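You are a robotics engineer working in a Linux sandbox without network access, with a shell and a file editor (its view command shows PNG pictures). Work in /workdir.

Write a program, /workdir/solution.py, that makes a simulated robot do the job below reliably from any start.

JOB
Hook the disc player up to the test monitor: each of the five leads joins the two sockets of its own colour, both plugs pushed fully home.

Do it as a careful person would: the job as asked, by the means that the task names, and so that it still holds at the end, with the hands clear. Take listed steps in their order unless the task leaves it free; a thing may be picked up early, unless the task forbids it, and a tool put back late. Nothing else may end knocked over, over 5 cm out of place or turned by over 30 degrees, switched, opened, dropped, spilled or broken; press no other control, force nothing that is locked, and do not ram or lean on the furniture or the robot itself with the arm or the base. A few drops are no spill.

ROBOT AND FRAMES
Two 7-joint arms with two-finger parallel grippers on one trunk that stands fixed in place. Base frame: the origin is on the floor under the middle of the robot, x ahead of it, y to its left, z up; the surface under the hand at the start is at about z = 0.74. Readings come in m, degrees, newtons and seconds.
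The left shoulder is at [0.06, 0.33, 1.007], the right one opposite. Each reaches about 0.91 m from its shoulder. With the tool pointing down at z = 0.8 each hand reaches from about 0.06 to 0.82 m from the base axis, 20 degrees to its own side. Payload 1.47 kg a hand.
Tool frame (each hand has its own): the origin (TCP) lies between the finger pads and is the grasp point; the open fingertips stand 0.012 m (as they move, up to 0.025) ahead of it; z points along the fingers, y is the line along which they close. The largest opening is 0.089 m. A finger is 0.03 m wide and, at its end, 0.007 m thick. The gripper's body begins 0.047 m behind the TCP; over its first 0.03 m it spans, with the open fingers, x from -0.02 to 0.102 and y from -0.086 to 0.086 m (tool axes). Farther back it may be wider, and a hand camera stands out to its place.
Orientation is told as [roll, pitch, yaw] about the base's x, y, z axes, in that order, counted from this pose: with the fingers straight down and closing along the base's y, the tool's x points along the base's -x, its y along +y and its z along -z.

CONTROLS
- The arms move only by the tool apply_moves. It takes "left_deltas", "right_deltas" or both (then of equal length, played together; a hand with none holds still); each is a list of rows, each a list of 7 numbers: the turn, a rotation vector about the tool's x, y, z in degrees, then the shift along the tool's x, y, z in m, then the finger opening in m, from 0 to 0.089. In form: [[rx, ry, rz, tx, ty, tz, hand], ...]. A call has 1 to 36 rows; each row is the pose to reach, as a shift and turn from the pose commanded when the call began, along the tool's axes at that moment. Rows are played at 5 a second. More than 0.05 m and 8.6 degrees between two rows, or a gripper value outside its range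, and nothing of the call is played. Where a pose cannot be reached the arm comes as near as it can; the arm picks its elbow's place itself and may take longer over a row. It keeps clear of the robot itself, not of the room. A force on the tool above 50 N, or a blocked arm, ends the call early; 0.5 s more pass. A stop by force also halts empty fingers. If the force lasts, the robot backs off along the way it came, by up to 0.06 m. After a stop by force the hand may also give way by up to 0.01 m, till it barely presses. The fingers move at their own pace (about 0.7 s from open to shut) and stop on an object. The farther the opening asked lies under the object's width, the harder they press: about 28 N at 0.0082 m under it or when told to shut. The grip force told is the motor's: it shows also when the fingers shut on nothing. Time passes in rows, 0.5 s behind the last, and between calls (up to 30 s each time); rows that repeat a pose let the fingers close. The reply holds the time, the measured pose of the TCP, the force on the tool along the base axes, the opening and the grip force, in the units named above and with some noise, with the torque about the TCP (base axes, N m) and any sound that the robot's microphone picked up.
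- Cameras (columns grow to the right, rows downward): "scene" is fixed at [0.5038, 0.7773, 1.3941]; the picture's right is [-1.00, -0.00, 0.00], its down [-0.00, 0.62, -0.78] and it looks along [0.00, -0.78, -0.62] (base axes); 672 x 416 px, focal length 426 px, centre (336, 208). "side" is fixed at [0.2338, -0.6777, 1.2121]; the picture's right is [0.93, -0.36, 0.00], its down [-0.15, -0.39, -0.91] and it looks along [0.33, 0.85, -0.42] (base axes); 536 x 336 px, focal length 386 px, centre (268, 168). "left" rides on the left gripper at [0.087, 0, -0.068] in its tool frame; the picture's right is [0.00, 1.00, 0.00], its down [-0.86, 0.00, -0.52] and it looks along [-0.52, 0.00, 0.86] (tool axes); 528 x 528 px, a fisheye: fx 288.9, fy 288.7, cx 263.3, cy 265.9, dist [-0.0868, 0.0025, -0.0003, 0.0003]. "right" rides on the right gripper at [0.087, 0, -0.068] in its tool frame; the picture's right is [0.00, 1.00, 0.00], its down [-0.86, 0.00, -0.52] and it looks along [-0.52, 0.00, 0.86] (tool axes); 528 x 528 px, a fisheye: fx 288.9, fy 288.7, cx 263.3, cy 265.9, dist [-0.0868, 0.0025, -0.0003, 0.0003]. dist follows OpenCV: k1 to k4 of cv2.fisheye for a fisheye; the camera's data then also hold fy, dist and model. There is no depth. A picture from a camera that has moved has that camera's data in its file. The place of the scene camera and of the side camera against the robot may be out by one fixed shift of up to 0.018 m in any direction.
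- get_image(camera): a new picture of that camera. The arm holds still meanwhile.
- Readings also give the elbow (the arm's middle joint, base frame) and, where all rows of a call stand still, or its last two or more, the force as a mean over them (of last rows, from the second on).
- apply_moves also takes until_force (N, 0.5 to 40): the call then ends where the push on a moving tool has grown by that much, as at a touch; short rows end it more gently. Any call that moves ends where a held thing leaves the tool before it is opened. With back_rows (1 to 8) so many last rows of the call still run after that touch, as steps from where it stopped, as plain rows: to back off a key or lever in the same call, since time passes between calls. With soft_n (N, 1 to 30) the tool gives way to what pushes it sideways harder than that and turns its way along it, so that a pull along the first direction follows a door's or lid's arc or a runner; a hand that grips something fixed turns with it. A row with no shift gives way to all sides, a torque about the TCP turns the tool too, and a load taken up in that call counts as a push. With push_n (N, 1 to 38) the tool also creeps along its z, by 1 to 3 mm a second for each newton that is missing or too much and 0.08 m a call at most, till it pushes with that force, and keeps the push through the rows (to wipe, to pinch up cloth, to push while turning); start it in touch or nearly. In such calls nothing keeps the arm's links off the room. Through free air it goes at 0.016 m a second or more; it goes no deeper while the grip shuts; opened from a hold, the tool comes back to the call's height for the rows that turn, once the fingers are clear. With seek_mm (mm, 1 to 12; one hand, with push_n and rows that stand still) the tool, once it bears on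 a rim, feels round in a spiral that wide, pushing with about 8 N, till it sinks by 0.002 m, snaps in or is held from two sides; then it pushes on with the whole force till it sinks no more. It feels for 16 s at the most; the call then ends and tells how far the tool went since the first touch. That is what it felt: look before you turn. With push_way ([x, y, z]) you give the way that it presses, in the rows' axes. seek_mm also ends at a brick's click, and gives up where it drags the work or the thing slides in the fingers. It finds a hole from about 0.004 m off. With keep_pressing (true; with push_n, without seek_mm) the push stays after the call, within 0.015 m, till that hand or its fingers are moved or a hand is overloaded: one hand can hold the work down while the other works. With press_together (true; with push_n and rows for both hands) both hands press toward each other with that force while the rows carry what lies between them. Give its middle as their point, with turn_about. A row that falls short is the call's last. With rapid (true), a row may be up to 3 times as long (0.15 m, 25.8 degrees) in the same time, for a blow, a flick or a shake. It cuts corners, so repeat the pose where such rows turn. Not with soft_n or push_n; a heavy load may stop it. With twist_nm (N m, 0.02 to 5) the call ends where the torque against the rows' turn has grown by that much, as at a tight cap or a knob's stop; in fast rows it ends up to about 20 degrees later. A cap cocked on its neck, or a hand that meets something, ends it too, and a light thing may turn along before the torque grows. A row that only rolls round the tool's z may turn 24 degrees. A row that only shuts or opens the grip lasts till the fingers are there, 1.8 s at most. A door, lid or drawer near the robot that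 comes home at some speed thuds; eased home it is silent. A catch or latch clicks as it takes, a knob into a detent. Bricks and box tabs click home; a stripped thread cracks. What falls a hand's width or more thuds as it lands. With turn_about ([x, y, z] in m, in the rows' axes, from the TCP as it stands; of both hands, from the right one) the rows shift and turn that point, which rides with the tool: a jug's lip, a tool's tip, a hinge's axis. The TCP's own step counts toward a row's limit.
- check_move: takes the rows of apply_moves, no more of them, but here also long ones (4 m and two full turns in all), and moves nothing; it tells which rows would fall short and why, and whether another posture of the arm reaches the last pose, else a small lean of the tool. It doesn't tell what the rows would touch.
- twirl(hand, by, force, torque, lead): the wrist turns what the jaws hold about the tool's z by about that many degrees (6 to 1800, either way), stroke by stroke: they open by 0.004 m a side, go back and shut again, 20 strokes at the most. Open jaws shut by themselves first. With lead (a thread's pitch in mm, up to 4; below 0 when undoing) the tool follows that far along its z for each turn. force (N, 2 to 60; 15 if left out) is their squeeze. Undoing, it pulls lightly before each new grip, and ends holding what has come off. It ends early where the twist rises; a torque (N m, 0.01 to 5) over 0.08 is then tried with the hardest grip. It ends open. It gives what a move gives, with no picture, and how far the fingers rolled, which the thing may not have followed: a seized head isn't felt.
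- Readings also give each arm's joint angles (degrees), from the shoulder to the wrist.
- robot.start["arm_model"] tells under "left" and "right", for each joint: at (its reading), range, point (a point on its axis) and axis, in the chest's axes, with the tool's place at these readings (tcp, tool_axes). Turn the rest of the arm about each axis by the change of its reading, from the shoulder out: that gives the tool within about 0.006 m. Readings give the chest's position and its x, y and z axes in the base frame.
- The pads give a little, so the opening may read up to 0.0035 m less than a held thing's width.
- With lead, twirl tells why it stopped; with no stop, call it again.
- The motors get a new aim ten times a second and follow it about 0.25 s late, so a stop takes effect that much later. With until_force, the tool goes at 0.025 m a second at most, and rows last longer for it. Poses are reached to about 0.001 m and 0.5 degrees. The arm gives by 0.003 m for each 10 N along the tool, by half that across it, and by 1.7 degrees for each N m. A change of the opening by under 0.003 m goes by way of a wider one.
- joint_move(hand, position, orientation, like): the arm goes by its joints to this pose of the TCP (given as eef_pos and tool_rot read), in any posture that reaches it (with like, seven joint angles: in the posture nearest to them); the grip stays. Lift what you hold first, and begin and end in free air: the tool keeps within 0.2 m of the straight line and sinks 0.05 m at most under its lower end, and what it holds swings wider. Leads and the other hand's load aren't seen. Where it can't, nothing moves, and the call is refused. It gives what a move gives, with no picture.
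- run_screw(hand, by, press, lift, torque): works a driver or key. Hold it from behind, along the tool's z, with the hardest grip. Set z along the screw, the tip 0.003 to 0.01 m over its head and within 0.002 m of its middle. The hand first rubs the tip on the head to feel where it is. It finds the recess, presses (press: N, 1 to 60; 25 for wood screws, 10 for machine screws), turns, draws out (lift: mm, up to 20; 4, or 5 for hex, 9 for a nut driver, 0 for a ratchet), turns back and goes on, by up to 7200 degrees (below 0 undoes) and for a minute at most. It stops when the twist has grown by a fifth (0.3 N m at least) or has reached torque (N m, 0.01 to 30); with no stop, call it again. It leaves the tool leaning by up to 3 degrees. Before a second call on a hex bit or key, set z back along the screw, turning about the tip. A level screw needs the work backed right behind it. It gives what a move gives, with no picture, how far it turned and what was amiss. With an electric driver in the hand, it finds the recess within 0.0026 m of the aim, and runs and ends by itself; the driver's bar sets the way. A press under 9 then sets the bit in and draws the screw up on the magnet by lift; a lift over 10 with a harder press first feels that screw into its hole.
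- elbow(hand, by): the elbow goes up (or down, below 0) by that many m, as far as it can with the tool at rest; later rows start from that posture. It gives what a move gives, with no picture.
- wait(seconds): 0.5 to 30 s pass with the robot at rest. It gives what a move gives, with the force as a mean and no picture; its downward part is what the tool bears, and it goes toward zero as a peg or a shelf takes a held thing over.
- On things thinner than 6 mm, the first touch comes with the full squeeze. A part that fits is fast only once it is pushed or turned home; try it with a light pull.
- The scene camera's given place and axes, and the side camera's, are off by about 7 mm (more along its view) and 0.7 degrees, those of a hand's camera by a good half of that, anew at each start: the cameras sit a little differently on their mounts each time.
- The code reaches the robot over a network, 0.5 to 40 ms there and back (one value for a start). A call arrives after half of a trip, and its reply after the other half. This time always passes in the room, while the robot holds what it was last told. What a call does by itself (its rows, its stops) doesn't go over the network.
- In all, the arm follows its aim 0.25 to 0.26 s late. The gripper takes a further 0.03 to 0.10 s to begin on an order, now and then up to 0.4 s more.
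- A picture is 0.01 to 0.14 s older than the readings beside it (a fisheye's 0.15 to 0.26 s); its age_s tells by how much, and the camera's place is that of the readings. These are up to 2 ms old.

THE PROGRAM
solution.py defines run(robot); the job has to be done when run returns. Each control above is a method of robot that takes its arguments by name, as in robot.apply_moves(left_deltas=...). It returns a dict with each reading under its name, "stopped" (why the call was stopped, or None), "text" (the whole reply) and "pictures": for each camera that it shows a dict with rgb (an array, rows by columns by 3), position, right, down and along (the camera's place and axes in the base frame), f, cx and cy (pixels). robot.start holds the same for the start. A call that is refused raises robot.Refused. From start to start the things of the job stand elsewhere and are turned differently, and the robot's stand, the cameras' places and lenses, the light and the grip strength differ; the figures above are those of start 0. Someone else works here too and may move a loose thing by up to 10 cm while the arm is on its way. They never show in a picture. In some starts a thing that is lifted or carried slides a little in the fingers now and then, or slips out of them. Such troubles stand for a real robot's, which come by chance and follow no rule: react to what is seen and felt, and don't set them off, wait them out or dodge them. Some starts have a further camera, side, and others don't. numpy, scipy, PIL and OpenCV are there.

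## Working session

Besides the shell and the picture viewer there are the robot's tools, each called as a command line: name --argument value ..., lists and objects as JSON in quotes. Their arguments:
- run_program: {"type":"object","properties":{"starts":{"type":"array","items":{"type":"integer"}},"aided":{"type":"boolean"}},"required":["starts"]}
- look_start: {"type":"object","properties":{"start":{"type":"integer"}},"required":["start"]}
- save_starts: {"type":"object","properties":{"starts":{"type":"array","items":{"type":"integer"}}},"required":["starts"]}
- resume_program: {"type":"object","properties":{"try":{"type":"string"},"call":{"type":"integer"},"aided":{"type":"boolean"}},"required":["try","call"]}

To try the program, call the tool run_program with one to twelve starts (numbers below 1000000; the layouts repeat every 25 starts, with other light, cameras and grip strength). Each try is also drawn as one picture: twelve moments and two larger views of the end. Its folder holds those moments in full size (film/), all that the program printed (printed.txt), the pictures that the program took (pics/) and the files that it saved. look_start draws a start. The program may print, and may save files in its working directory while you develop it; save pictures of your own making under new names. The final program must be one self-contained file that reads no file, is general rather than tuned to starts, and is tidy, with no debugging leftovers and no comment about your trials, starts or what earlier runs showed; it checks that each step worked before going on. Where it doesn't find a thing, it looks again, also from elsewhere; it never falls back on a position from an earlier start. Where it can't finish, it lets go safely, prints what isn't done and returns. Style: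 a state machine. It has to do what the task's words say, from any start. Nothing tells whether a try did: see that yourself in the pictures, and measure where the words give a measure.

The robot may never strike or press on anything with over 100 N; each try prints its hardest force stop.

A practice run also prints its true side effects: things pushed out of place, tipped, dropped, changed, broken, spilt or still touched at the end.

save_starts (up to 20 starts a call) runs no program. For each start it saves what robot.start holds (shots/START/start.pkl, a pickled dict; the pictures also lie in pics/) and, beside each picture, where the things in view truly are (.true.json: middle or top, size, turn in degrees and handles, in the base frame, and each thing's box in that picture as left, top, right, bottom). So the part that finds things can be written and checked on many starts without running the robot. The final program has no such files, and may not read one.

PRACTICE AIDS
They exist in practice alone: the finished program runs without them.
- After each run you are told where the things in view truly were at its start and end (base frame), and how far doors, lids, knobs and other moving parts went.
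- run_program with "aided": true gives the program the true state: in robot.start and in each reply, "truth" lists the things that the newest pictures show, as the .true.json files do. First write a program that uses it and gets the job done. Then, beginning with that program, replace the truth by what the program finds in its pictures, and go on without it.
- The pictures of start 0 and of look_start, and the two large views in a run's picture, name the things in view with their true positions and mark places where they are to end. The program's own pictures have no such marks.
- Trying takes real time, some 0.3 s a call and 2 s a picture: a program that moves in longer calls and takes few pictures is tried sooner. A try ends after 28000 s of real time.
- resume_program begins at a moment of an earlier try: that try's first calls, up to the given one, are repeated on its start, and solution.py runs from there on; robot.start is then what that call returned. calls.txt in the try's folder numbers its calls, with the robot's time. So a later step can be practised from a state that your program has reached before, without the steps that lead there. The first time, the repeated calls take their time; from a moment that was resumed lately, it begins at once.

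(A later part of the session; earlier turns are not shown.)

```bash
cd /workdir; cat src/e_job.py
```

```text
# ---------------------------------------------------------------- the job

class State(Enum):
    FIND_UNITS = "find_units"
    CALIBRATE = "calibrate"
    PLAN = "plan"
    TAKE_PLUG = "take_plug"
    TAKE_CABLE = "take_cable"
    CARRY = "carry"
    INSERT = "insert"
    RELEASE = "release"
    LAY_DOWN = "lay_down"
    TIP_UNIT = "tip_unit"
    RESEAT = "reseat"
    CHECK = "check"
    DONE = "done"


class Job:
    """Each state is a method that does its piece of work and gives the next state."""
    MOST_STATES = 300
    MOST_STEPS_A_LEAD = 14
    MOST_RESEATS = 3
    SURE_PLUG = 0.75  # the score of a plug that needs no second look
    ENTERED = 0.004  # a pin this deep has found its hole
    HOME_WITHIN = 0.003
    TRAVEL_HEIGHT = 0.10  # of the TCP over the bench
    LIGHT_GRIP = 0.0115
    RELEASE_OPENING = 0.023
    SNAG_FORCE = 5  # N: a carried lead that pulls this hard is caught

    # Where the hands look for the units: their y, left and right.
    SEARCH_POSTS = ((0.26, -0.08), (0.38, 0.04), (0.12, -0.22), (0.48, -0.36))
    # Where a hand looks at its unit from, to calibrate: back, outward, up; yaw, lean, roll.
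    CALIBRATION_POSTS = ((0.20, 0.0, 0.20, 0, 0, 0), (0.14, 0.01, 0.08, 10, 15, 20), (0.12, 0.0, 0.07, 0, 25, 0),
                         (0.10, 0.02, 0.06, 40, 0, 0), (0.09, 0.0, 0.04, 0, 0, 0))
    # Where the hands look at the bench from: back and outward from the units' middle, height; yaw.
    LOOKOUTS = ((0.18, 0.25, 0.26, 0), (0.10, 0.36, 0.22, 25), (0.28, 0.17, 0.20, 0))

    def __init__(self, robot):
        self.robot, self.rig = robot, Rig(robot)
        self.units = {}
        self.rig.dev_units = self.units  #DEV
        self.bench = BENCH_GUESS
        self.chart = self.step = None
        self.held_middle = self.held_axis = None  # in the tool's frame
        self.attempts = []  # colour and place of each grip since a plug last went home
        self.phantoms = []  # colour and place of what proved to be no plug
        self.proud = {}  # for a hand and a colour, how far that plug was last seen to stand out
        self.steps_taken = Counter()
        self.reseats = Counter()
        self.rounds = Counter()

    def run(self):
        state = State.FIND_UNITS
        for _ in range(self.MOST_STATES):
            if state is State.DONE:
                break
            self.rounds[state] += 1
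            log("STATE", state.name)  #DEV
            try:
                state = getattr(self, state.value)()
            except self.robot.Refused as refusal:
                print(f"A call was refused: {refusal}")
                self.let_go()
                state = State.PLAN if self.chart else State.FIND_UNITS
        self.let_go()
        self.report()

    # ------------------------------------------------------------ helpers

    @property
    def middle(self):
        return np.mean([unit.centre for unit in self.units.values()], axis=0)

    @property
    def open_leads(self):
        return [colour for colour in COLOURS if any(colour not in unit.plugged for unit in self.units.values())]

    def lookout(self, hand, index=0):
        back, outward, height, yaw = self.LOOKOUTS[index]
        at = np.r_[self.middle[:2] + [-back, SIDE[hand] * outward], self.bench + height]
        return Pose(at, SIDE[hand] * yaw)

    def way(self, hand, goal):
        """Waypoints to a pose: up, out from beside the units, across, and in again."""
        now = self.rig.pose(hand)
        height = self.bench + self.TRAVEL_HEIGHT
        front = min((unit.centre[0] for unit in self.units.values()), default=0.7) - 0.03
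        ends = [pose.at_height(max(pose.at[2], height)) for pose in (now, goal)]
        gates = [pose.shifted([min(front - pose.at[0], 0), 0, 0]) for pose in ends]
        points = [now]
        for pose in (ends[0], *gates, ends[1], goal):
            if norm(pose.at - points[-1].at) > 0.004 or norm(pose.angles - points[-1].angles) > 1 or pose is goal:
                points.append(pose)
        return points[1:]

    def travel(self, goals, hold=2):
        """Take empty hands to these poses, and a hand that would be in the way aside."""
        for hand in goals:
            if OTHER[hand] not in goals:
                self.make_room(hand, goals[hand].at[1])
        for _ in range(2):
            if self.rig.move_both({hand: self.way(hand, goal) for hand, goal in goals.items()}, hold=hold):
                break

    def make_room(self, hand, y):
        other = OTHER[hand]
        pose = self.rig.pose(other)
        lacking = 0.3 - SIDE[hand] * (y - pose.at[1])
        if lacking > 0.02 and self.rig.asked[other] > 0:
            self.rig.move(other, *self.way(other, pose.shifted([0, SIDE[other] * lacking, 0])))

    def rise(self, hand, by=0.065, hold=0):
        """Draw the fingers straight back."""
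        self.rig.shift(hand, -by * self.rig.pose(hand).axes[:, 2], step=0.02, hold=hold)

    def let_go(self):
        """Put down what the hands hold and take them up, clear of everything."""
        for hand in HANDS:
            if self.rig.asked[hand] == 0:
                pose = self.rig.pose(hand)
                self.rig.move(hand, pose.at_height(self.bench + FINGER_TIP), step=0.005, until_force=5)
                self.rig.grip(hand, self.RELEASE_OPENING)
                self.rise(hand)
        if self.units:
            self.travel({hand: self.lookout(hand) for hand in HANDS})

    def report(self):
        if len(self.units) < 2:
            print("Not done: the player and the monitor were not found.")
            return
        faults = [(colour, "monitor" if unit.has_screen else "player")
                  for colour in COLOURS for hand, unit in self.units.items()
                  if colour not in unit.plugged or self.proud[hand, colour] > self.HOME_WITHIN]
        for colour, name in faults:
            print(f"Not done: the {colour} lead is not home in the {name}.")
        if not faults:
            print("All five leads are home at both ends.")

    def locate(self, view, unit, ignore=None):
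        """Find the unit in this picture, also if it has been moved."""
        if track_unit(view, unit, ignore=ignore):
            return True
        found = search_unit(view, unit.centre, (0.11, 0.11), unit.colours)
        if found:
            found.plugged = unit.plugged
            if track_unit(view, found, ignore=ignore):
                log("unit moved", unit.centre, found.centre)  #DEV
                unit.centre, unit.yaw = found.centre, found.yaw
                return True
        log("unit not located")  #DEV
        return False

    def chart_around(self, view, at, reach=0.13):
        return BenchMap([view], self.units.values(), self.bench, at - reach, at + reach)

    def believable(self, plug):
        """A doubtful plug counts only where a hand can go and look at it, and until that has shown none."""
        return ((plug.score > self.SURE_PLUG or all(unit.distance(plug.at) > 0.05 for unit in self.units.values()))
                and not any(colour == plug.colour and norm(at - plug.at) < 0.02 for colour, at in self.phantoms))

    def holds_plug(self, hand):
        return 0.0112 < self.rig.opening(hand) < 0.0146

    def holds_cable(self, hand):
        return 0.001 < self.rig.opening(hand) < 0.0095

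    def give_up_grip(self):
        """Open the fingers where they are and draw them back."""
        hand = self.step.hand
        if self.rig.asked[hand] == 0:
            self.rig.grip(hand, 0.02)
        self.rise(hand)
        return State.PLAN

    def descend(self, hand, pose):
        """Bring the open fingers down to a pose, or onto a cable just over it.  False if more is in the way."""
        rig, place = self.rig, pose.to_base(FINGERTIPS)
        above = np.r_[place[:2], max(place[2], self.bench + SHALLOW) + 0.001]
        if not (rig.move(hand, pose.shifted(0.04 * UP), step=0.02)
                and rig.aim(hand, FINGERTIPS, place + 0.02 * UP, step=0.005, until_force=6)
                and rig.aim(hand, FINGERTIPS, above, step=0.004, until_force=6)):
            return False
        rig.aim(hand, FINGERTIPS, place, step=0.003, hold=2)
        if rig.force(hand)[2] > 3:
            rig.shift(hand, 0.0003 * rig.force(hand)[2] * UP)
        return True

    def seat_in_fingers(self, hand):
        """Press the loosely held plug onto the bench, so that it lies level and deep in the fingers."""
        rig = self.rig
        rig.grip(hand, self.LIGHT_GRIP)
        rig.shift(hand, -0.0075 * UP, step=0.0025, hold=3)
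        log("NOTE level %.1f F%.0f" % ((rig.pose(hand).to_base(FINGERTIPS)[2] - self.bench) * 1000, rig.force(hand)[2]))  #DEV
        rig.shift(hand, 0.0003 * max(rig.force(hand)[2] - 3, 0) * UP)

    def note_grip(self, pose, middle):
        """Remember how a plug lies in the fingers."""
        self.held_middle = pose.to_tool(middle) * [1, 0, 1]
        self.held_axis = heading(pose.yaw) @ pose.axes

    @property
    def pin(self):
        return self.held_middle + PIN_TIP * self.held_axis

    def before_socket(self, gap):
        return self.step.unit.socket(self.step.colour) - gap * self.step.unit.inward

    def facing(self, gap, up=0.0):
        """The pose with the held plug's pin this far before its socket."""
        step = self.step
        pose = Pose(np.zeros(3), tool_yaw(step.hand, step.unit.yaw), step.lean, step.roll)
        return pose.placed(self.pin, self.before_socket(gap) + up * UP)

    def pin_depth(self):
        return (self.rig.pose(self.step.hand).to_base(self.pin) - self.before_socket(0)) @ self.step.unit.inward

    def held_outline(self, view):
        middle, axis = view.tool.to_base(self.held_middle), view.tool.axes @ self.held_axis
        return view.outline(plug_rings(middle, axis, ((-0.03, 0.009), (0.03, 0.009))))

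    def shows_held_plug(self, view):
        """Whether the back of the plug shows between the fingers, in its colour."""
        line = view.tool.to_base(self.held_middle + np.outer(np.linspace(-0.03, -0.015, 8), self.held_axis))
        return view.sample(cv2.dilate(view.paint[self.step.colour], np.ones((7, 7))), line).mean() > 0.5

    def enter_hole(self):
        """Push the pin in twice, too gently to slide the unit, and last feel round for the hole.

        False if it stays out.
        """
        rig, hand, unit = self.rig, self.step.hand, self.step.unit
        for force, feel in ((6, False), (10 if unit.has_screen else 6, False), (5, True)):
            if feel:
                pose = rig.pose(hand)
                rig.play({hand: [pose] * 3}, push_n=7, push_way=(unit.inward @ pose.axes).tolist(), seek_mm=5)
                log("NOTE sought", (rig.pose(hand).to_base(self.pin) - self.before_socket(0)) @ self.step.unit.frame.T * 1000)  #DEV
            if self.pin_depth() < self.ENTERED:
                self.ease_off()
                rig.shift(hand, (PIN_LENGTH - 0.001 - self.pin_depth()) * unit.inward, step=0.001, until_force=force)
            log("pushed", (rig.pose(hand).to_base(self.pin) - self.before_socket(0)) @ self.step.unit.frame.T * 1000)  #DEV
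            if self.pin_depth() >= self.ENTERED or not self.holds_plug(hand):
                return self.holds_plug(hand)
        return False

    def push(self, length, bearing):
        """Push the plug on, bearing down on it with at least so many newtons, which keeps the unit from sliding."""
        hand = self.step.hand
        lacking = np.clip(bearing - self.rig.force(hand)[2], 0, 8)
        self.rig.shift(hand, length * self.step.unit.inward - 0.0003 * lacking * UP, step=0.001)

    def push_home(self, travel, bearing):
        """Push on to the snap and a little more.  False if none comes within this travel, or with a firm push."""
        rig, hand, inward = self.rig, self.step.hand, self.step.unit.inward
        start = rig.pose(hand).at
        for least in (bearing, 7, 7, 9, 9, 9):
            if rig.snapped or (rig.pose(hand).at - start) @ inward > travel or rig.force(hand) @ inward < -22:
                break
            self.push(0.004, least)
        if rig.snapped:
            self.push(0.0025, 0)
        log("home", (rig.pose(hand).at - start) @ inward, rig.force(hand))  #DEV
        return rig.snapped

    def holds_fast(self):
        """Whether the plug withstands a light pull."""
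        rig, hand, inward = self.rig, self.step.hand, self.step.unit.inward
        start = rig.pose(hand).at
        for _ in range(8):
            rig.shift(hand, -0.002 * inward, step=0.001)
            log("NOTE no snap", rig.force(hand))  #DEV
            if rig.snapped or rig.force(hand) @ inward > 3:
                return True
            if (start - rig.pose(hand).at) @ inward > 0.002:
                break
        return False

    def ease_off(self):
        """Take the push off the plug."""
        hand, inward = self.step.hand, self.step.unit.inward
        force = self.rig.force(hand) @ inward
        if force < -2:
            self.rig.shift(hand, 0.00025 * force * inward)

    def back_out(self, then):
        """Take the plug away from the panel."""
        step = self.step
        self.rig.move(step.hand, self.rig.pose(step.hand).shifted(-0.02 * step.unit.inward), self.facing(0.03, 0.05),
                      step=0.02)
        step.tries += 1
        return then if self.holds_plug(step.hand) else self.give_up_grip()

    def bring(self, goal, force):
        """Take what the hand holds to just over a pose on the bench.  False if the lead pulls with that force."""
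        hand = self.step.hand
        now = self.rig.pose(hand)
        height = max(now.at[2], self.bench + 0.055)
        return self.rig.move(hand, now.at_height(height), goal.at_height(height), step=0.02, until_force=force)

    def grip_seated(self, hand, colour):
        """Look where the unit stands now, and grip a plug that is in it.  False if that fails."""
        rig, unit = self.rig, self.units[hand]
        lean, roll = posture_for(hand, unit, colour)
        middle = plug_pose(hand, Plug(colour, np.zeros(3), 0), -PLUG_RADIUS, lean).to_tool(np.zeros(3))

        def over(gap):
            pose = Pose(np.zeros(3), tool_yaw(hand, unit.yaw), lean, roll)
            pose = pose.placed(middle, unit.seat(colour) - max(self.proud[hand, colour], 0) * unit.inward)
            return pose.shifted(-gap * pose.axes[:, 2])

        rig.asked[hand] = self.RELEASE_OPENING
        self.travel({hand: over(0.065)})
        if not (self.locate(rig.look(hand), unit) and rig.move(hand, over(0.06), over(0.025), step=0.02)
                and rig.move(hand, over(0), step=0.004, until_force=6)):
            return False
        rig.grip(hand, 0.0)
        return self.holds_plug(hand)

    def inspect(self, view, hand, colours):
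        """Note which of these plugs are in the unit, and how far they stand out.  Gives those in doubt."""
        unit = self.units[hand]
        if not self.locate(view, unit):
            return list(colours)
        doubts = []
        for colour in colours:
            proud = fit_seated_plug(view, unit, colour)
            if socket_is_empty(view, unit, colour):
                unit.plugged.discard(colour)
                self.proud.pop((hand, colour), None)
            elif proud is None:
                doubts.append(colour)
            else:
                unit.plugged.add(colour)
                self.proud[hand, colour] = proud
        return doubts

    def reseat_or(self, state):
        """Go and push a plug again that stands out, if there is one."""
        for (hand, colour), proud in self.proud.items():
            if proud > self.HOME_WITHIN and self.reseats[hand, colour] < self.MOST_RESEATS:
                unit = self.units[hand]
                self.step = Step(colour, hand, unit.seat(colour), unit.yaw, unit)
                return State.RESEAT
        return state

    # ------------------------------------------------------------ states

    def find_units(self):
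        """Look along the bench until two rows of sockets are found."""
        if self.rounds[State.FIND_UNITS] > 4:
            return State.DONE
        self.units.clear()
        found = []
        for ys in self.SEARCH_POSTS:
            self.travel({hand: Pose(np.array([0.55, y, self.bench + 0.22]), 0, 22) for hand, y in zip(HANDS, ys)})
            for hand, y in zip(HANDS, ys):
                view = self.rig.look(hand)
                for aside in (0.0, 0.13, -0.13):
                    unit = search_unit(view, np.array([0.71, y + aside, self.bench + SOCKET_HEIGHT]), (0.12, 0.08))
                    if unit and all(norm(unit.centre - other.centre) > 0.2 for other in found):
                        found.append(unit)
                    if len(found) == 2:
                        self.units.update(zip(HANDS, sorted(found, key=lambda unit: -unit.centre[1])))
                        return State.CALIBRATE
        return State.FIND_UNITS

    def calibrate(self):
        """Fit each hand camera's mount on its unit's sockets, and tell the monitor by its dark top."""
        views = {hand: [] for hand in HANDS}
        for back, outward, up, yaw, lean, roll in self.CALIBRATION_POSTS:
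            self.rig.move_both({hand: [Pose(unit.centre + [-back, SIDE[hand] * outward, up], SIDE[hand] * yaw, lean,
                                            SIDE[hand] * roll)] for hand, unit in self.units.items()}, hold=2)
            for hand in HANDS:
                views[hand].append(self.rig.look(hand))
        if not all(fit_mount(views[hand], unit) is not None and read_row(views[hand], unit)
                   for hand, unit in self.units.items()):
            return State.FIND_UNITS
        height = self.middle[2]
        mounts = {hand: fit_mount(views[hand], unit, height) for hand, unit in self.units.items()}
        if any(mount is None for mount in mounts.values()):
            return State.FIND_UNITS
        self.rig.mount, self.bench = mounts, height - SOCKET_HEIGHT

        def brightness(hand):
            unit, view = self.units[hand], views[hand][0]
            top = laid_out(patch(range(45, 80, 10), range(-40, 41, 10)), unit.centre + CASE[2][1] * UP, unit.yaw)
            return np.median(view.sample(view.tones[2], top))

        self.units[min(HANDS, key=brightness)].has_screen = True
        log("units", [(u.centre.round(4), round(u.yaw, 1), u.has_screen) for u in self.units.values()])  #DEV
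        return State.PLAN

    def plan(self):
        """Map the bench, from more places if a plug is missing, and choose the next step."""
        colours = [colour for colour in self.open_leads if self.steps_taken[colour] < self.MOST_STEPS_A_LEAD]
        if not colours:
            return State.CHECK
        views = []
        self.rig.asked = dict.fromkeys(HANDS, WIDE_OPEN)
        for index in range(len(self.LOOKOUTS)):
            self.travel({hand: self.lookout(hand, index) for hand in HANDS})
            for hand in HANDS:
                if index == 0:
                    self.rig.ease_arm(hand)
                views.append(self.rig.look(hand))
                if index == 0 and len(self.units[hand].plugged) < 2:  # more plugs hide the sockets from here
                    self.locate(views[-1], self.units[hand])
            self.chart = BenchMap(views, self.units.values(), self.bench,
                                  self.middle - [0.45, 0.56, 0], self.middle + [0.14, 0.56, 0])
            plugs, missing = {}, 0
            for colour in colours:
                count = sum(colour not in unit.plugged for unit in self.units.values())
                plugs[colour] = list(filter(self.believable, self.chart.find_plugs(colour)))[:count]
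                missing += count - sum(plug.score > self.SURE_PLUG for plug in plugs[colour])
            log("plugs", [(c[0], p.at[:2].round(3).tolist(), p.yaw, round(p.score, 2)) for c in plugs for p in plugs[c]], "missing", missing)  #DEV
            if not missing:
                break
        self.step = Planner(self.chart, self.units, plugs, self.attempts).next_step()
        if self.step is None:
            return State.CHECK
        log("STEP", self.step.colour, self.step.hand, self.step.at, self.step.yaw, self.step.lean, self.step.roll, "" if self.step.hold is Hold.BODY else "cable" + self.step.hold.name, self.step.to and ("Plug array", self.step.to.at[:2].round(3).tolist(), round(self.step.to.yaw), "score"))  #DEV
        self.attempts.append((self.step.colour, self.step.at))
        self.steps_taken[self.step.colour] += 1
        return State.TAKE_CABLE if self.step.hold in (Hold.CABLE, Hold.BUNDLE) else State.TAKE_PLUG

    def take_plug(self):
        """Look at the plug from close by, come down round it and grip it."""
        step, rig, hand = self.step, self.rig, self.step.hand
        self.make_room(hand, step.unit.seat(step.colour)[1] if step.unit else step.to.at[1])
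        rig.asked[hand] = 0.025
        for _ in range(3):
            self.travel({hand: grip_pose(hand, step.at, step.yaw, self.bench, step.lean).shifted(0.065 * UP)})
            view = rig.look(hand)
            chart = self.chart_around(view, step.at)
            plugs = chart.find_plugs(step.colour)
            if not plugs:
                log("NOTE phantom")  #DEV
                self.phantoms.append((step.colour, step.at))
                return State.PLAN
            plug = refine_plug(view, min(plugs, key=lambda plug: norm(plug.at - step.at)))
            log("refined", plug.at, plug.yaw, plug.score, "by", plug.at - step.at)  #DEV
            in_place = norm(plug.at - step.at) < 0.015 and abs(wrap(plug.yaw - step.yaw)) < 15
            step.at, step.yaw = plug.at, plug.yaw
            grip = choose_grip(chart, plug, hand, self.units.values(), step.lean, step.hold, (0.002, -0.001))
            if in_place or grip is None:
                break
        if grip is None:
            self.attempts.append((step.colour, step.at))
            return self.give_up_grip()
        rig.asked[hand], pose = grip
        log("room", (grip[0], float(round(pose.to_base(FINGERTIPS)[2] - self.bench, 4)), float(pose.roll)))  #DEV
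        if not self.descend(hand, pose):
            return self.give_up_grip()
        if step.hold is not Hold.PIN:
            self.seat_in_fingers(hand)
        rig.grip(hand, 0.0)
        if not (self.holds_cable(hand) if step.hold is Hold.PIN else self.holds_plug(hand)):
            return self.give_up_grip()
        step.taken_at = rig.pose(hand)
        self.note_grip(step.taken_at, plug.at)
        return State.CARRY if step.unit else State.LAY_DOWN

    def take_cable(self):
        """Pinch the cable at the planned spot."""
        step, rig, hand = self.step, self.rig, self.step.hand
        self.make_room(hand, step.to.at[1])
        rig.asked[hand] = PINCH_OPENING
        self.travel({hand: grip_pose(hand, step.at, step.yaw, self.bench).shifted(0.065 * UP)})
        chart = self.chart_around(rig.look(hand), step.at, 0.06)
        spots = [(at, step.yaw + wrap(2 * (yaw - step.yaw)) / 2) for at, yaw in cable_spots(chart, step.colour, step.at)]
        spots = [(at, yaw) for at, yaw in spots if norm(at - step.at) < 0.025
                 and can_pinch(chart, step.colour, hand, at, yaw, self.units.values(), step.hold)]
        if not spots or not self.descend(hand, grip_pose(hand, *spots[0], self.bench, height=0.0)):
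            return self.give_up_grip()
        rig.grip(hand, 0.0)
        return State.LAY_DOWN if self.holds_cable(hand) else self.give_up_grip()

    def lay_down(self):
        """Put the held plug or cable on the planned place, or back where it was taken."""
        step, rig, hand = self.step, self.rig, self.step.hand
        goal = step.to or step.taken_at
        arrived = self.bring(goal, 3 if step.under_unit else self.SNAG_FORCE)
        if self.holds_plug(hand) or self.holds_cable(hand):
            if not arrived and step.under_unit:
                return State.TIP_UNIT
            rig.move(hand, rig.pose(hand).at_height(goal.at[2]), step=0.005, until_force=4)
        return self.give_up_grip()

    def tip_unit(self):
        """Tip a unit's front up by a plug that is in it, while the other hand draws the caught lead out."""
        step, rig, hand = self.step, self.rig, OTHER[self.step.hand]
        unit = self.units[hand]
        slack = (step.at - step.to.at) * [1, 1, 0]
        slack *= 0.015 / norm(slack)
        rig.shift(step.hand, slack)
        if self.grip_seated(hand, min(unit.plugged, key=lambda colour: norm(unit.socket(colour) - unit.centre))):
            seat = rig.pose(hand)
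            for lift, inward in ((0.034, 0.009), (0.046, 0.014)):  # round the rear feet
                rig.move(hand, seat.shifted(lift * UP + inward * unit.inward), step=0.002, hold=2)
                log("NOTE lifted", rig.force(hand))  #DEV
                rig.look(hand); rig.look(step.hand)  #DEV
                if self.bring(step.to, 3):
                    break
                rig.shift(step.hand, slack)
            rig.move(hand, seat.shifted(0.012 * UP + 0.003 * unit.inward), step=0.002)
            rig.move(hand, seat, step=0.001)
        rig.grip(hand, self.RELEASE_OPENING)
        self.rise(hand)
        step.to, step.under_unit = rig.pose(step.hand).at_height(step.to.at[2]), False
        return State.LAY_DOWN

    def carry(self):
        """Bring the plug over its socket, and look where the unit stands now."""
        step, rig, hand = self.step, self.rig, self.step.hand
        now = rig.pose(hand)
        lifted = now.shifted(0.05 * UP - 0.012 * heading(now.yaw))
        way = [] if step.tries else [now.shifted(0.015 * UP), lifted, self.facing(0.07, 0.06)]
        for gap, up in ((0.015, 0.07), (0.0, 0.10), (0.022, 0.055), (0.015, 0.07)):
            arrived = rig.move(hand, *way, self.facing(gap, up), step=0.025, hold=2, until_force=self.SNAG_FORCE)
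            if not self.holds_plug(hand):
                return self.give_up_grip()
            view, before, way = rig.look(hand), step.unit.centre, []
            if not arrived or not self.shows_held_plug(view):
                break
            if self.locate(view, step.unit, self.held_outline(view)) and norm(step.unit.centre - before) < 0.01:
                log("unit", step.unit.centre, step.unit.yaw, "by", step.unit.centre - before)  #DEV
                return State.INSERT
        return State.LAY_DOWN

    def insert(self):
        """Line the pin up with the hole, feel it go in, and push until the plug snaps home.

        A plug that misses lies askew in the fingers, so it is laid on a free place to be taken anew.
        """
        step, rig, hand = self.step, self.rig, self.step.hand
        rig.snapped = False
        rig.move(hand, self.facing(0.018, 0.025), step=0.02)
        if not (rig.move(hand, self.facing(0.014), step=0.005, until_force=8) and rig.is_at(hand, self.facing(0.014))):
            return self.back_out(State.LAY_DOWN if step.tries else State.CARRY)
        for gap in (0.0105, 0.007):
            rig.aim(hand, self.pin, self.before_socket(gap), step=0.004)
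        log("aimed", (rig.pose(hand).to_base(self.pin) - self.before_socket(0)) @ self.step.unit.frame.T * 1000)  #DEV
        if self.enter_hole() and (self.push_home(PIN_LENGTH + 0.004 - self.pin_depth(), 0) or self.holds_fast()):
            return State.RELEASE
        rest = resting_place(self.chart, End(step.colour, hand, step.at), self.units.values())
        step.to = rest and plug_pose(hand, rest, self.bench, step.lean)
        return self.back_out(State.LAY_DOWN)

    def release(self):
        """Let go, and see whether the plug sits home.  One that wasn't heard to snap gets another push."""
        step, rig, hand = self.step, self.rig, self.step.hand
        self.ease_off()
        rig.grip(hand, self.RELEASE_OPENING)
        self.rise(hand, hold=2)
        step.unit.plugged.add(step.colour)
        self.attempts.clear()
        self.proud[hand, step.colour] = 0.0
        self.inspect(rig.look(hand), hand, [step.colour])
        if step.colour in step.unit.plugged and not (rig.snapped or self.reseats[hand, step.colour]):
            return State.RESEAT
        return self.reseat_or(State.PLAN)

    def reseat(self):
        """Grip a plug that stands out of its socket, and push it home."""
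        hand, colour = self.step.hand, self.step.colour
        self.reseats[hand, colour] += 1
        self.rig.snapped = False
        if self.grip_seated(hand, colour):
            self.push_home(max(self.proud[hand, colour], 0) + 0.005, 5)
        return State.RELEASE

    def check(self):
        """Look at every plug in its socket, from a second place where the first leaves a doubt."""
        before = self.open_leads
        doubts = dict.fromkeys(HANDS, COLOURS)
        self.rig.asked = dict.fromkeys(HANDS, WIDE_OPEN)
        for back, up in ((0.03, 0.085), (0.06, 0.11)):
            self.travel({hand: Pose(unit.centre - back * unit.inward + up * UP) for hand, unit in self.units.items()})
            doubts = {hand: colours and self.inspect(self.rig.look(hand), hand, colours)
                      for hand, colours in doubts.items()}
            if not any(doubts.values()):
                break
        self.attempts.clear()
        self.phantoms.clear()
        again = self.open_leads != before or (self.open_leads and self.rounds[State.CHECK] < 4)
        return self.reseat_or(State.PLAN if again else State.DONE)


def run(robot):
    Job(robot).run()
```

```bash
cd /workdir; cat src/d_plan.py; cat src/a_geometry.py
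```

```text
# ---------------------------------------------------------------- planning

SHOULDER = np.array([0.06, 0.33, 1.007])
TOOL_LENGTH = 0.2467
ARM_REACH = 0.695
YAW_RANGE = (-22, 185)  # of the left hand; the right one's is its mirror image
POSTURES = ((0, 0), (0, 10), (8, 10), (12, 15), (15, 20), (20, 22))  # lean and roll, to reach farther

GRIP_SETBACK = 0.005  # the fingers' middle behind the plug's
PIN_SETBACK = -0.031  # the same, where the fingers hold nothing but the pin
DEEP, SHALLOW = 0.0012, 0.0046  # fingertips over the bench: down to it, or clear of a cable on it
# Ways to take a plug by its body, the best first: opening, and a roll to keep the knuckles off a unit.
GRIPS = ((0.025, 0), (0.021, 0), (0.018, 0), (0.018, 14), (0.018, -14))
PIN_OPENING = 0.009
PINCH_OPENING = 0.016
STIFF_LENGTH = 0.09  # pinched this near, the cable carries its plug along in any direction


class Hold(Enum):
    """What the fingers take a lead by."""
    BODY = "the plug's body"
    PIN = "the plug's pin"
    COVERED = "the plug's body, pushing aside the cables over it"
    CABLE = "the cable"
    BUNDLE = "the cable, with any other that runs beside it"


@dataclass
class End:
    """A loose end of a lead, the hand that is to plug it in, and its plug if that is in sight."""
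    colour: str
    hand: str
    at: np.ndarray
    plug: Plug = None


@dataclass
class Step:
    """One piece of work: a plug goes into a unit, or a plug or a spot of its cable goes to another place."""
    colour: str
    hand: str
    at: np.ndarray
    yaw: float
    unit: Unit = None
    lean: float = 0.0
    roll: float = 0.0
    to: Pose = None
    hold: Hold = Hold.BODY
    under_unit: bool = False  # the lead runs under the other hand's unit
    taken_at: Pose = None
    tries: int = 0


def tool_yaw(hand, yaw):
    return wrap(yaw, 85 * SIDE[hand])


def reachable(hand, pose, spare=0.0):
    flange = pose.at - TOOL_LENGTH * pose.axes[:, 2]
    return (norm(flange - SHOULDER * [1, SIDE[hand], 1]) <= ARM_REACH + spare
            and YAW_RANGE[0] <= SIDE[hand] * pose.yaw <= YAW_RANGE[1])


def posture_for(hand, unit, colour):
    """The least lean and roll with which the hand reaches this socket."""
    seat = unit.seat(colour)
    toward = np.sign(seat[1] - SHOULDER[1] * SIDE[hand])
    for lean, roll in POSTURES:
        pose = Pose(seat, 0.0, lean, roll * toward)
        if reachable(hand, pose.shifted(-0.02 * pose.axes[:, 2])):
            break
    return lean, roll * toward


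def grip_pose(hand, at, yaw, bench, lean=0.0, height=DEEP, roll=0.0):
    """The pose with the fingertips on both sides of this place, at a height over the bench."""
    pose = Pose(np.zeros(3), tool_yaw(hand, yaw), lean, roll)
    return pose.placed(FINGERTIPS, np.r_[at[:2], bench + height + FINGER_HALF_WIDTH * np.sin(np.radians(lean))])


def plug_pose(hand, plug, bench, lean=0.0, height=DEEP, roll=0.0, hold=Hold.BODY):
    """The pose in which the hand takes this plug, or lays it down."""
    setback = PIN_SETBACK if hold is Hold.PIN else GRIP_SETBACK
    return grip_pose(hand, plug.at - setback * plug.axis, plug.yaw, bench, lean, height, roll)


def clears_units(pose, opening, units, margin=0.004):
    """Whether fingers, gripper body and camera keep off the units."""
    half = opening / 2
    fingers = [[x, sign * (half + y), z] for y, z in ((0.007, FINGER_TIP), (0.013, 0.01), (0.018, -0.015),
                                                      (0.021, -0.022), (0.025, -0.033), (0.034, -0.041))
               for x in (-FINGER_HALF_WIDTH, 0, FINGER_HALF_WIDTH) for sign in (1, -1)]
    body = [[x, y, z] for x, y in ((-0.03, -0.086), (-0.03, 0), (-0.03, 0.086), (0.03, -0.086), (0.03, 0.086),
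                                   (0.06, -0.04), (0.06, 0.04), (0.105, -0.02), (0.105, 0.02))
            for z in (-0.047, -0.1, -0.16)]
    points = pose.to_base(fingers + body)
    return all(unit.distance(points).min() > margin for unit in units)


def finger_zones(inner, outer, along):
    """The strips on both sides of a plug or a cable that the fingers sweep as they come down and shut."""
    across = np.arange(inner * 1000, outer * 1000 + 0.1, 1.5)
    return patch(along, np.r_[across, -across])


def possible_grips(plug, hand, units, bench, lean, hold=Hold.BODY):
    """The grips that the units and the arm's reach allow, each an opening and a pose."""
    for opening, roll in [(PIN_OPENING, 0)] if hold is Hold.PIN else GRIPS:
        pose = plug_pose(hand, plug, bench, lean, SHALLOW, roll, hold)
        if not (lean and roll) and reachable(hand, pose, 0.015) and clears_units(pose, opening, units):
            yield opening, pose


def choose_grip(chart, plug, hand, units, lean, hold, margins):
    """The opening and the pose with which this plug can be taken among the other leads, or None."""
    aside = np.abs((chart.points - plug.at) @ heading(plug.yaw + 90)) > 0.013
    others = chart.others(plug.colour) | (chart.mask[plug.colour] & aside)
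    thick = chart.distance_to(chart.distance_to(~others) > 0.0042) < 0.0065
    overhead = chart.overhead & (hold is not Hold.COVERED)
    grips = list(possible_grips(plug, hand, units, chart.bench, lean, hold))

    def cover(image, points, at):
        return chart.sample(image, laid_out(points, at, plug.yaw)).mean()

    if hold is Hold.BODY and cover(others, patch(range(-18, 7, 2), (-3, 0, 3)), plug.at) > 0.08:
        return None
    for margin, obstacles, (opening, pose) in product(margins, (others, thick), grips):
        inner = 0.0 if hold is Hold.PIN else 0.008
        zones = finger_zones(inner, opening / 2 + FINGER_THICKNESS + margin, range(-16, 17, 2))
        if cover((others if pose.roll else obstacles) | overhead, zones, pose.to_base(FINGERTIPS)) < 0.01:
            return opening, pose
    return None


def cable_spots(chart, colour, near):
    """Places on a cable, each with the cable's yaw there, the nearest to a place first."""
    mask = chart.lead(colour, near)
    cells = chart.points[mask & (chart.distance_to(chart.distance_to(~mask) > 0.0042) > 0.016)]
    spots, left = [], np.ones(len(cells), bool)
    for i in np.argsort(np.linalg.norm(cells - near, axis=1)):
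        if left[i]:
            apart = np.linalg.norm(cells - cells[i], axis=1)
            left &= apart > 0.008
            piece = cells[apart < 0.014]
            _, spread, axes = np.linalg.svd(piece - piece.mean(0), full_matrices=False)
            if len(piece) > 30 and np.ptp(piece @ axes[0]) > 0.022 and spread[1] < 0.35 * spread[0]:
                spots.append((piece.mean(0), yaw_of(axes[0] * np.sign(axes[0] @ (near - cells[i])))))
    return spots


def can_pinch(chart, colour, hand, at, yaw, units, hold):
    pose = grip_pose(hand, at, yaw, chart.bench)
    inner = 0.009 if hold is Hold.BUNDLE else 0.0
    zones = finger_zones(inner, PINCH_OPENING / 2 + FINGER_THICKNESS + 0.002, range(-17, 18, 2))
    return (reachable(hand, pose, 0.015) and clears_units(pose, PINCH_OPENING, units)
            and chart.sample(chart.others(colour) | chart.overhead, laid_out(zones, at, yaw)).mean() < 0.01)


def resting_place(chart, end, units):
    """A free place near an end of a lead, and a yaw, in which its plug is easy to take."""
    colour, hand = end.colour, end.hand
    seats = [unit.seat(colour) for unit in units if colour in unit.plugged]
    cable = chart.points[chart.lead(colour, end.at)]
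    far_end = seats[0] if seats else cable[np.argmax(np.linalg.norm(cable - end.at, axis=1))]
    span = (0.25, 0.41) if seats else (min(norm(end.at - far_end), 0.42) - 0.04, 1.0)
    root = far_end - [0.1, 0, 0] if seats else cable.mean(0)
    stays = chart.mask[colour] & (np.linalg.norm(chart.points - end.at, axis=-1) > 0.18)
    room = np.minimum(chart.distance_to(chart.others(colour) | chart.overhead | stays | ~chart.seen),
                      chart.distance_to(chart.bulky) - 0.01)
    best = None
    for at in chart.points[::10, ::10].reshape(-1, 3):
        if not (0.03 < norm(at - end.at) < 0.25 and at[0] > 0.33 and span[0] < norm(at - far_end) < span[1]):
            continue
        yaw = SIDE[hand] * np.clip(SIDE[hand] * tool_yaw(hand, yaw_of(at - root)), 25, 140)
        if min(unit.distance(at) for unit in units) < 0.06 or not reachable(hand, Pose(at, yaw)):
            continue
        free = chart.sample(room, laid_out(patch((-30, -15, 0, 15, 30), (0,)), at, yaw)).min()
        worth = min(free, 0.03) - 0.08 * norm(at - end.at)
        if best is None or worth > best[0]:
            best = worth, Plug(colour, np.r_[at[:2], chart.bench + PLUG_RADIUS], float(yaw))


class Planner:
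    """Chooses the next step from the map of the bench."""
    MARGINS = (-0.003,)  # the map from afar shows things a little too wide

    def __init__(self, chart, units, plugs, attempts):
        self.chart, self.units, self.attempts = chart, units, attempts
        self.ends = [end for colour in plugs for end in self.loose_ends(colour, plugs[colour])]

    def next_step(self):
        """First free what the units corner, then plug in what covers nothing, then see to the rest."""
        ends = sorted((end for end in self.ends if not any(map(self.caught, self.partners(end)))), key=self.rank)

        def hindered():
            return (end for end in ends if not self.plug_in(end))

        choices = chain((self.free(end) for end in ends if self.cornered(end)),
                        (self.plug_in(end) for end in ends if not self.would_cover(end)),
                        (self.free(end) for end in hindered()),
                        (self.relay(other, Hold.BODY) for end in hindered() for other in self.neighbours(end)),
                        (self.plug_in(end) for end in sorted(ends, key=self.would_cover)),
                        (self.drag(end, Hold.BUNDLE) for end in ends if not self.caught(end)))
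        return next(filter(None, choices), None)

    def cable(self, colour, near=None):
        return self.chart.points[self.chart.lead(colour, near)]

    def loose_ends(self, colour, plugs):
        """The ends of a lead that aren't plugged in, each given to the hand on its side."""
        hands = [hand for hand in HANDS if colour not in self.units[hand].plugged]
        plugs, cable = sorted(plugs, key=lambda plug: -plug.at[1]), self.cable(colour)
        if not len(cable):
            return []
        if len(hands) == 2 and len(plugs) == 1:
            plugs.insert(int(plugs[0].at[1] > cable[:, 1].mean()), None)
        return [End(colour, hand, plug.at if plug else cable[np.argmax(SIDE[hand] * cable[:, 1])], plug)
                for hand, plug in zip(hands, plugs + [None, None])]

    def partners(self, end):
        """The other end of this lead, if that is loose too."""
        return [other for other in self.ends if other.colour == end.colour and other is not end]

    def neighbours(self, end):
        """The loose ends that lie right beside this one."""
        return [other for other in self.ends if other is not end and norm(other.at - end.at) < 0.035]

    def rank(self, end):
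        """A begun lead comes first, then the one nearest to the units, at the end that drags the other less."""
        spans = [norm(self.units[end.hand].seat(end.colour) - other.at) for other in self.partners(end)]
        return len(spans), -self.cable(end.colour)[:, 0].mean(), spans

    def would_cover(self, end):
        """How many loose plugs this end's cable would lie over, once plugged in.  One near the unit counts more."""
        unit, count = self.units[end.hand], 0
        for other in self.ends:
            ahead, aside, _ = (other.at - unit.socket(end.colour)) @ unit.frame.T
            if other.hand == end.hand and other is not end and ahead > -0.24:
                count += (SIDE[end.hand] * aside < 0.045 + 0.3 * min(ahead + 0.1, 0)) * (5 if ahead > -0.11 else 1)
        return count

    def caught(self, end):
        """Whether the lead may be caught behind a foot: it goes under the unit, and ends beside it or won't come."""
        unit = self.units[end.hand]
        return ((end.plug is None or (end.at - unit.centre) @ unit.inward > 0
                 or self.attempts_at(end.colour, end.at) >= 2)
                and unit.distance(self.cable(end.colour, end.at)).min() < 0.006)

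    def cornered(self, end):
        """Whether a unit, or the arm's reach, keeps the hand from this plug."""
        unit = self.units[end.hand]
        lean, _ = posture_for(end.hand, unit, end.colour)
        return self.caught(end) or (end.plug and not any(
            possible_grips(end.plug, end.hand, self.units.values(), self.chart.bench, lean)))

    def attempts_at(self, colour, place):
        return sum(name == colour and norm(at - place) < 0.02 for name, at in self.attempts)

    def can_take(self, end, hand, lean=0.0, hold=Hold.BODY):
        most_attempts = 2 if hold is Hold.BODY else 4
        return (end.plug and self.attempts_at(end.colour, end.at) < most_attempts and not self.caught(end)
                and choose_grip(self.chart, end.plug, hand, self.units.values(), lean, hold, self.MARGINS))

    def plug_in(self, end):
        unit = self.units[end.hand]
        lean, roll = posture_for(end.hand, unit, end.colour)
        if self.can_take(end, end.hand, lean):
            return Step(end.colour, end.hand, end.at, end.plug.yaw, unit, lean, roll)
        return None

    def free(self, end):
        """A step that brings this end into the open."""
        if self.caught(end):
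            return self.draw_out(end)
        return (self.relay(end, Hold.BODY) or self.fetch(end) or self.relay(end, Hold.PIN)
                or self.relay(end, Hold.COVERED) or self.drag(end, Hold.CABLE))

    def relay(self, end, hold):
        """Have either hand take the plug and lay it at a resting place."""
        hands = [hand for hand in (end.hand, OTHER[end.hand]) if self.can_take(end, hand, hold=hold)]
        rest = hands and resting_place(self.chart, end, self.units.values())
        for hand in hands if rest else []:
            plug = Plug(end.colour, rest.at, rest.yaw if hand == end.hand else 0.0)
            to = plug_pose(hand, plug, self.chart.bench, height=SHALLOW, hold=hold)
            if reachable(hand, to):
                return Step(end.colour, hand, end.at, end.plug.yaw, to=to, hold=hold)
        return None

    def pinches(self, end, hands, hold=Hold.CABLE):
        """Ways to pinch the lead, the nearest to this end first: hand, place, yaw, and whether that faces away."""
        units = self.units.values()
        for at, yaw in cable_spots(self.chart, end.colour, end.at):
            if not self.attempts_at(end.colour, at) and all(span > 0.16 for span in self.spans(end.colour, at)):
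                for hand, turn in product(hands, (0, 180)):
                    if can_pinch(self.chart, end.colour, hand, at, yaw + turn, units, hold):
                        yield hand, at, yaw + turn, turn

    def spans(self, colour, place):
        """How far a place is from the end of this lead that is plugged in, if one is."""
        return [norm(unit.seat(colour) - place) for unit in self.units.values() if colour in unit.plugged]

    def can_lay(self, hand, pose):
        return (reachable(hand, pose) and pose.at[0] > 0.3 and clears_units(pose, 0.02, self.units.values())
                and self.chart.sample(self.chart.distance_to(self.chart.bulky), [pose.at], 1.0)[0] > 0.03)

    def fetch(self, end):
        """Pinch the cable close behind the plug, and lay the plug at a resting place."""
        rest = resting_place(self.chart, end, self.units.values())
        for hand, at, yaw, turn in self.pinches(end, (end.hand, OTHER[end.hand])) if rest else []:
            tail = norm(at - end.at)
            if tail > STIFF_LENGTH:
                break
            to = grip_pose(hand, rest.at - tail * rest.axis, rest.yaw + turn, self.chart.bench)
            if self.can_lay(hand, to) and abs(to.yaw - tool_yaw(hand, yaw)) < 120:
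                return Step(end.colour, hand, at, yaw, to=to, hold=Hold.CABLE)
        return None

    def pull(self, end, hand, at, yaw, lengths, slants):
        """Where a hand that holds the lead at a place can take it: away from this end, and from the units."""
        tail = norm(at - end.at)
        for length, slant in product(lengths, slants):
            way = (at - end.at) * [1, 1, 0] / tail - slant * self.units[end.hand].inward
            place = at + length * way / norm(way)
            to = grip_pose(hand, place, yaw, self.chart.bench)
            if (norm(place - end.at) > tail + 0.04 and self.can_lay(hand, to)
                    and all(span + tail < CABLE_LENGTH for span in self.spans(end.colour, place))):
                return to
        return None

    def drag(self, end, hold):
        """Pinch the cable farther along, and draw this end after it."""
        for hand, at, yaw, _ in self.pinches(end, (end.hand, OTHER[end.hand]), hold):
            to = self.pull(end, hand, at, yaw, (0.14, 0.11, 0.08), (1.15, 0.5, 0.0, -0.4))
            if to:
                return Step(end.colour, hand, at, yaw, to=to, hold=hold)
        return None

    def draw_out(self, end):
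        """Have the far hand draw a caught lead out, once the unit has a plug in it to be tipped up by."""
        hand = OTHER[end.hand]
        if not self.units[end.hand].plugged:
            others = [other for other in self.ends if other.hand == end.hand and other is not end]
            return next(filter(None, map(self.plug_in, sorted(others, key=self.would_cover))), None)
        holds = [(other.at, other.plug.yaw, Hold.BODY) for other in self.partners(end) if self.can_take(other, hand)]
        holds += [(at, yaw, Hold.CABLE) for _, at, yaw, _ in self.pinches(end, [hand])][::-1]
        for at, yaw, hold in holds:
            to = self.pull(end, hand, at, yaw, (0.36, 0.30, 0.24, 0.18), (0.35, 0.7, 1.15))
            if to:
                return Step(end.colour, hand, at, yaw, to=to, hold=hold, under_unit=True)
        return None
"""Hook a disc player up to a test monitor with five phono leads.

The left hand serves the left unit and the right hand the right one, one plug
at a time.  Everything is found in the pictures of the two hand cameras, which
are first calibrated on the rows of sockets.  Job is the state machine.
Lengths are in metres, angles in degrees, places in the base frame.
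"""
from collections import Counter
from dataclasses import dataclass, field
from enum import Enum
from functools import cached_property
from itertools import chain, product

import cv2
import numpy as np
from scipy import ndimage
from scipy.optimize import least_squares, linear_sum_assignment, minimize
from scipy.spatial.transform import Rotation

HANDS = ("left", "right")
SIDE = {"left": 1, "right": -1}
OTHER = {"left": "right", "right": "left"}
COLOURS = ("red", "orange", "green", "blue", "white")
UP = np.array([0.0, 0.0, 1.0])
TOOL_DOWN = np.diag([-1.0, 1.0, -1.0])
BENCH_GUESS = 0.74

# A plug, along its axis from its middle toward the pin: (station, radius).
BOOT = ((-0.0275, 0.0026), (-0.0155, 0.0041))
BODY = ((-0.0155, 0.0052), (-0.0140, 0.0065), (0.0090, 0.0065), (0.0105, 0.0052))
STUB = ((-0.0360, 0.0020), (-0.0275, 0.0020))
PIN_TIP = 0.0275
PIN_LENGTH = 0.012
PLUG_RADIUS = 0.0063
CABLE_RADIUS = 0.002
CABLE_LENGTH = 0.45

# A unit: its row of sockets, its case, and the screen that the monitor carries.
SOCKET_PITCH = 0.033
SOCKET_HEIGHT = 0.032
DISC_RADIUS = 0.01065
CASE = ((0.0, 0.17), (-0.125, 0.125), (-SOCKET_HEIGHT, 0.026))
SCREEN = ((0.10, 0.14), (-0.10, 0.10), (0.026, 0.18))

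# The gripper, nearly shut.
FINGER_TIP = 0.0253
FINGERTIPS = (0.0, 0.0, FINGER_TIP)
FINGER_HALF_WIDTH = 0.015
FINGER_THICKNESS = 0.007
WIDE_OPEN = 0.089
OPEN_END, OPEN_SIDE = 0.0101, 0.0519  # the corner of a wide open finger, along z and y


def heading(yaw):
    """The level unit vector at this yaw."""
    return np.array([np.cos(np.radians(yaw)), np.sin(np.radians(yaw)), 0.0])


def yaw_of(vector):
    return float(np.degrees(np.arctan2(vector[1], vector[0])))


def wrap(angle, about=0.0):
    return (angle - about + 180.0) % 360.0 - 180.0 + about


def norm(vector):
    return float(np.linalg.norm(vector))


def corners(box):
    return np.array([[x, y, z] for x in box[0] for y in box[1] for z in box[2]])


@dataclass
class Pose:
    """A tool pose.  The fingers lean toward the yaw, then roll about it."""
    at: np.ndarray
    yaw: float = 0.0
    lean: float = 0.0
    roll: float = 0.0

    @classmethod
    def from_axes(cls, at, axes, near_yaw=0.0):
        yaw, roll, pitch = Rotation.from_matrix(axes @ TOOL_DOWN).as_euler("ZXY", degrees=True)
        return cls(np.array(at, float), wrap(yaw, near_yaw), -pitch, roll)

    @property
    def axes(self):
        turn = Rotation.from_euler("ZXY", [self.yaw, self.roll, -self.lean], degrees=True)
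        return turn.as_matrix() @ TOOL_DOWN

    @property
    def angles(self):
        return np.array([self.yaw, self.lean, self.roll])

    def shifted(self, by):
        return Pose(self.at + by, *self.angles)

    def at_height(self, z):
        return self.shifted((z - self.at[2]) * UP)

    def placed(self, point, place):
        """Shifted so that a point in the tool's frame lies at a place."""
        return self.shifted(place - self.to_base(point))

    def toward(self, other, part):
        return Pose(self.at + part * (other.at - self.at),
                    *(self.angles + part * (other.angles - self.angles)))

    def to_base(self, points):
        return self.at + np.asarray(points) @ self.axes.T

    def to_tool(self, points):
        return (np.asarray(points) - self.at) @ self.axes


@dataclass
class Unit:
    """The player or the monitor: the middle socket's place and the way in."""
    centre: np.ndarray
    yaw: float
    colours: tuple
    has_screen: bool = False
    plugged: set = field(default_factory=set)

    @property
    def inward(self):
        return heading(self.yaw)

    @property
    def frame(self):
        return np.array([heading(self.yaw), heading(self.yaw + 90), UP])

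    @property
    def sockets(self):
        return self.centre + np.outer(np.arange(-2, 3) * SOCKET_PITCH, self.frame[1])

    @property
    def boxes(self):
        return (CASE, SCREEN) if self.has_screen else (CASE,)

    def socket(self, colour):
        return self.sockets[self.colours.index(colour)]

    def seat(self, colour):
        """Where the middle of a plug is when it is home."""
        return self.socket(colour) - (PIN_TIP - PIN_LENGTH) * self.inward

    def distance(self, points):
        """How far the points are from the unit."""
        local = (np.asarray(points) - self.centre) @ self.frame.T
        gaps = [np.linalg.norm(local - np.clip(local, *np.array(box).T), axis=-1) for box in self.boxes]
        return np.min(gaps, axis=0)


@dataclass
class Plug:
    colour: str
    at: np.ndarray
    yaw: float
    score: float = 1.0

    @property
    def axis(self):
        return heading(self.yaw)


def plug_rings(at, axis, profile):
    """Points on the surface of one part of a plug."""
    across = np.cross(UP, axis) / norm(np.cross(UP, axis))
    angle = np.linspace(0, 2 * np.pi, 16, endpoint=False)
    ring = np.outer(np.cos(angle), across) + np.outer(np.sin(angle), np.cross(axis, across))
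    return np.concatenate([at + station * axis + radius * ring for station, radius in profile])


def finger_tip(opening):
    """How far the fingertips stand ahead of the TCP at this opening."""
    return float(np.interp(opening, [0.0, 0.012, 0.025, 0.04, 0.065, WIDE_OPEN],
                           [0.0245, FINGER_TIP, FINGER_TIP, 0.0242, 0.020, 0.0124]))
```

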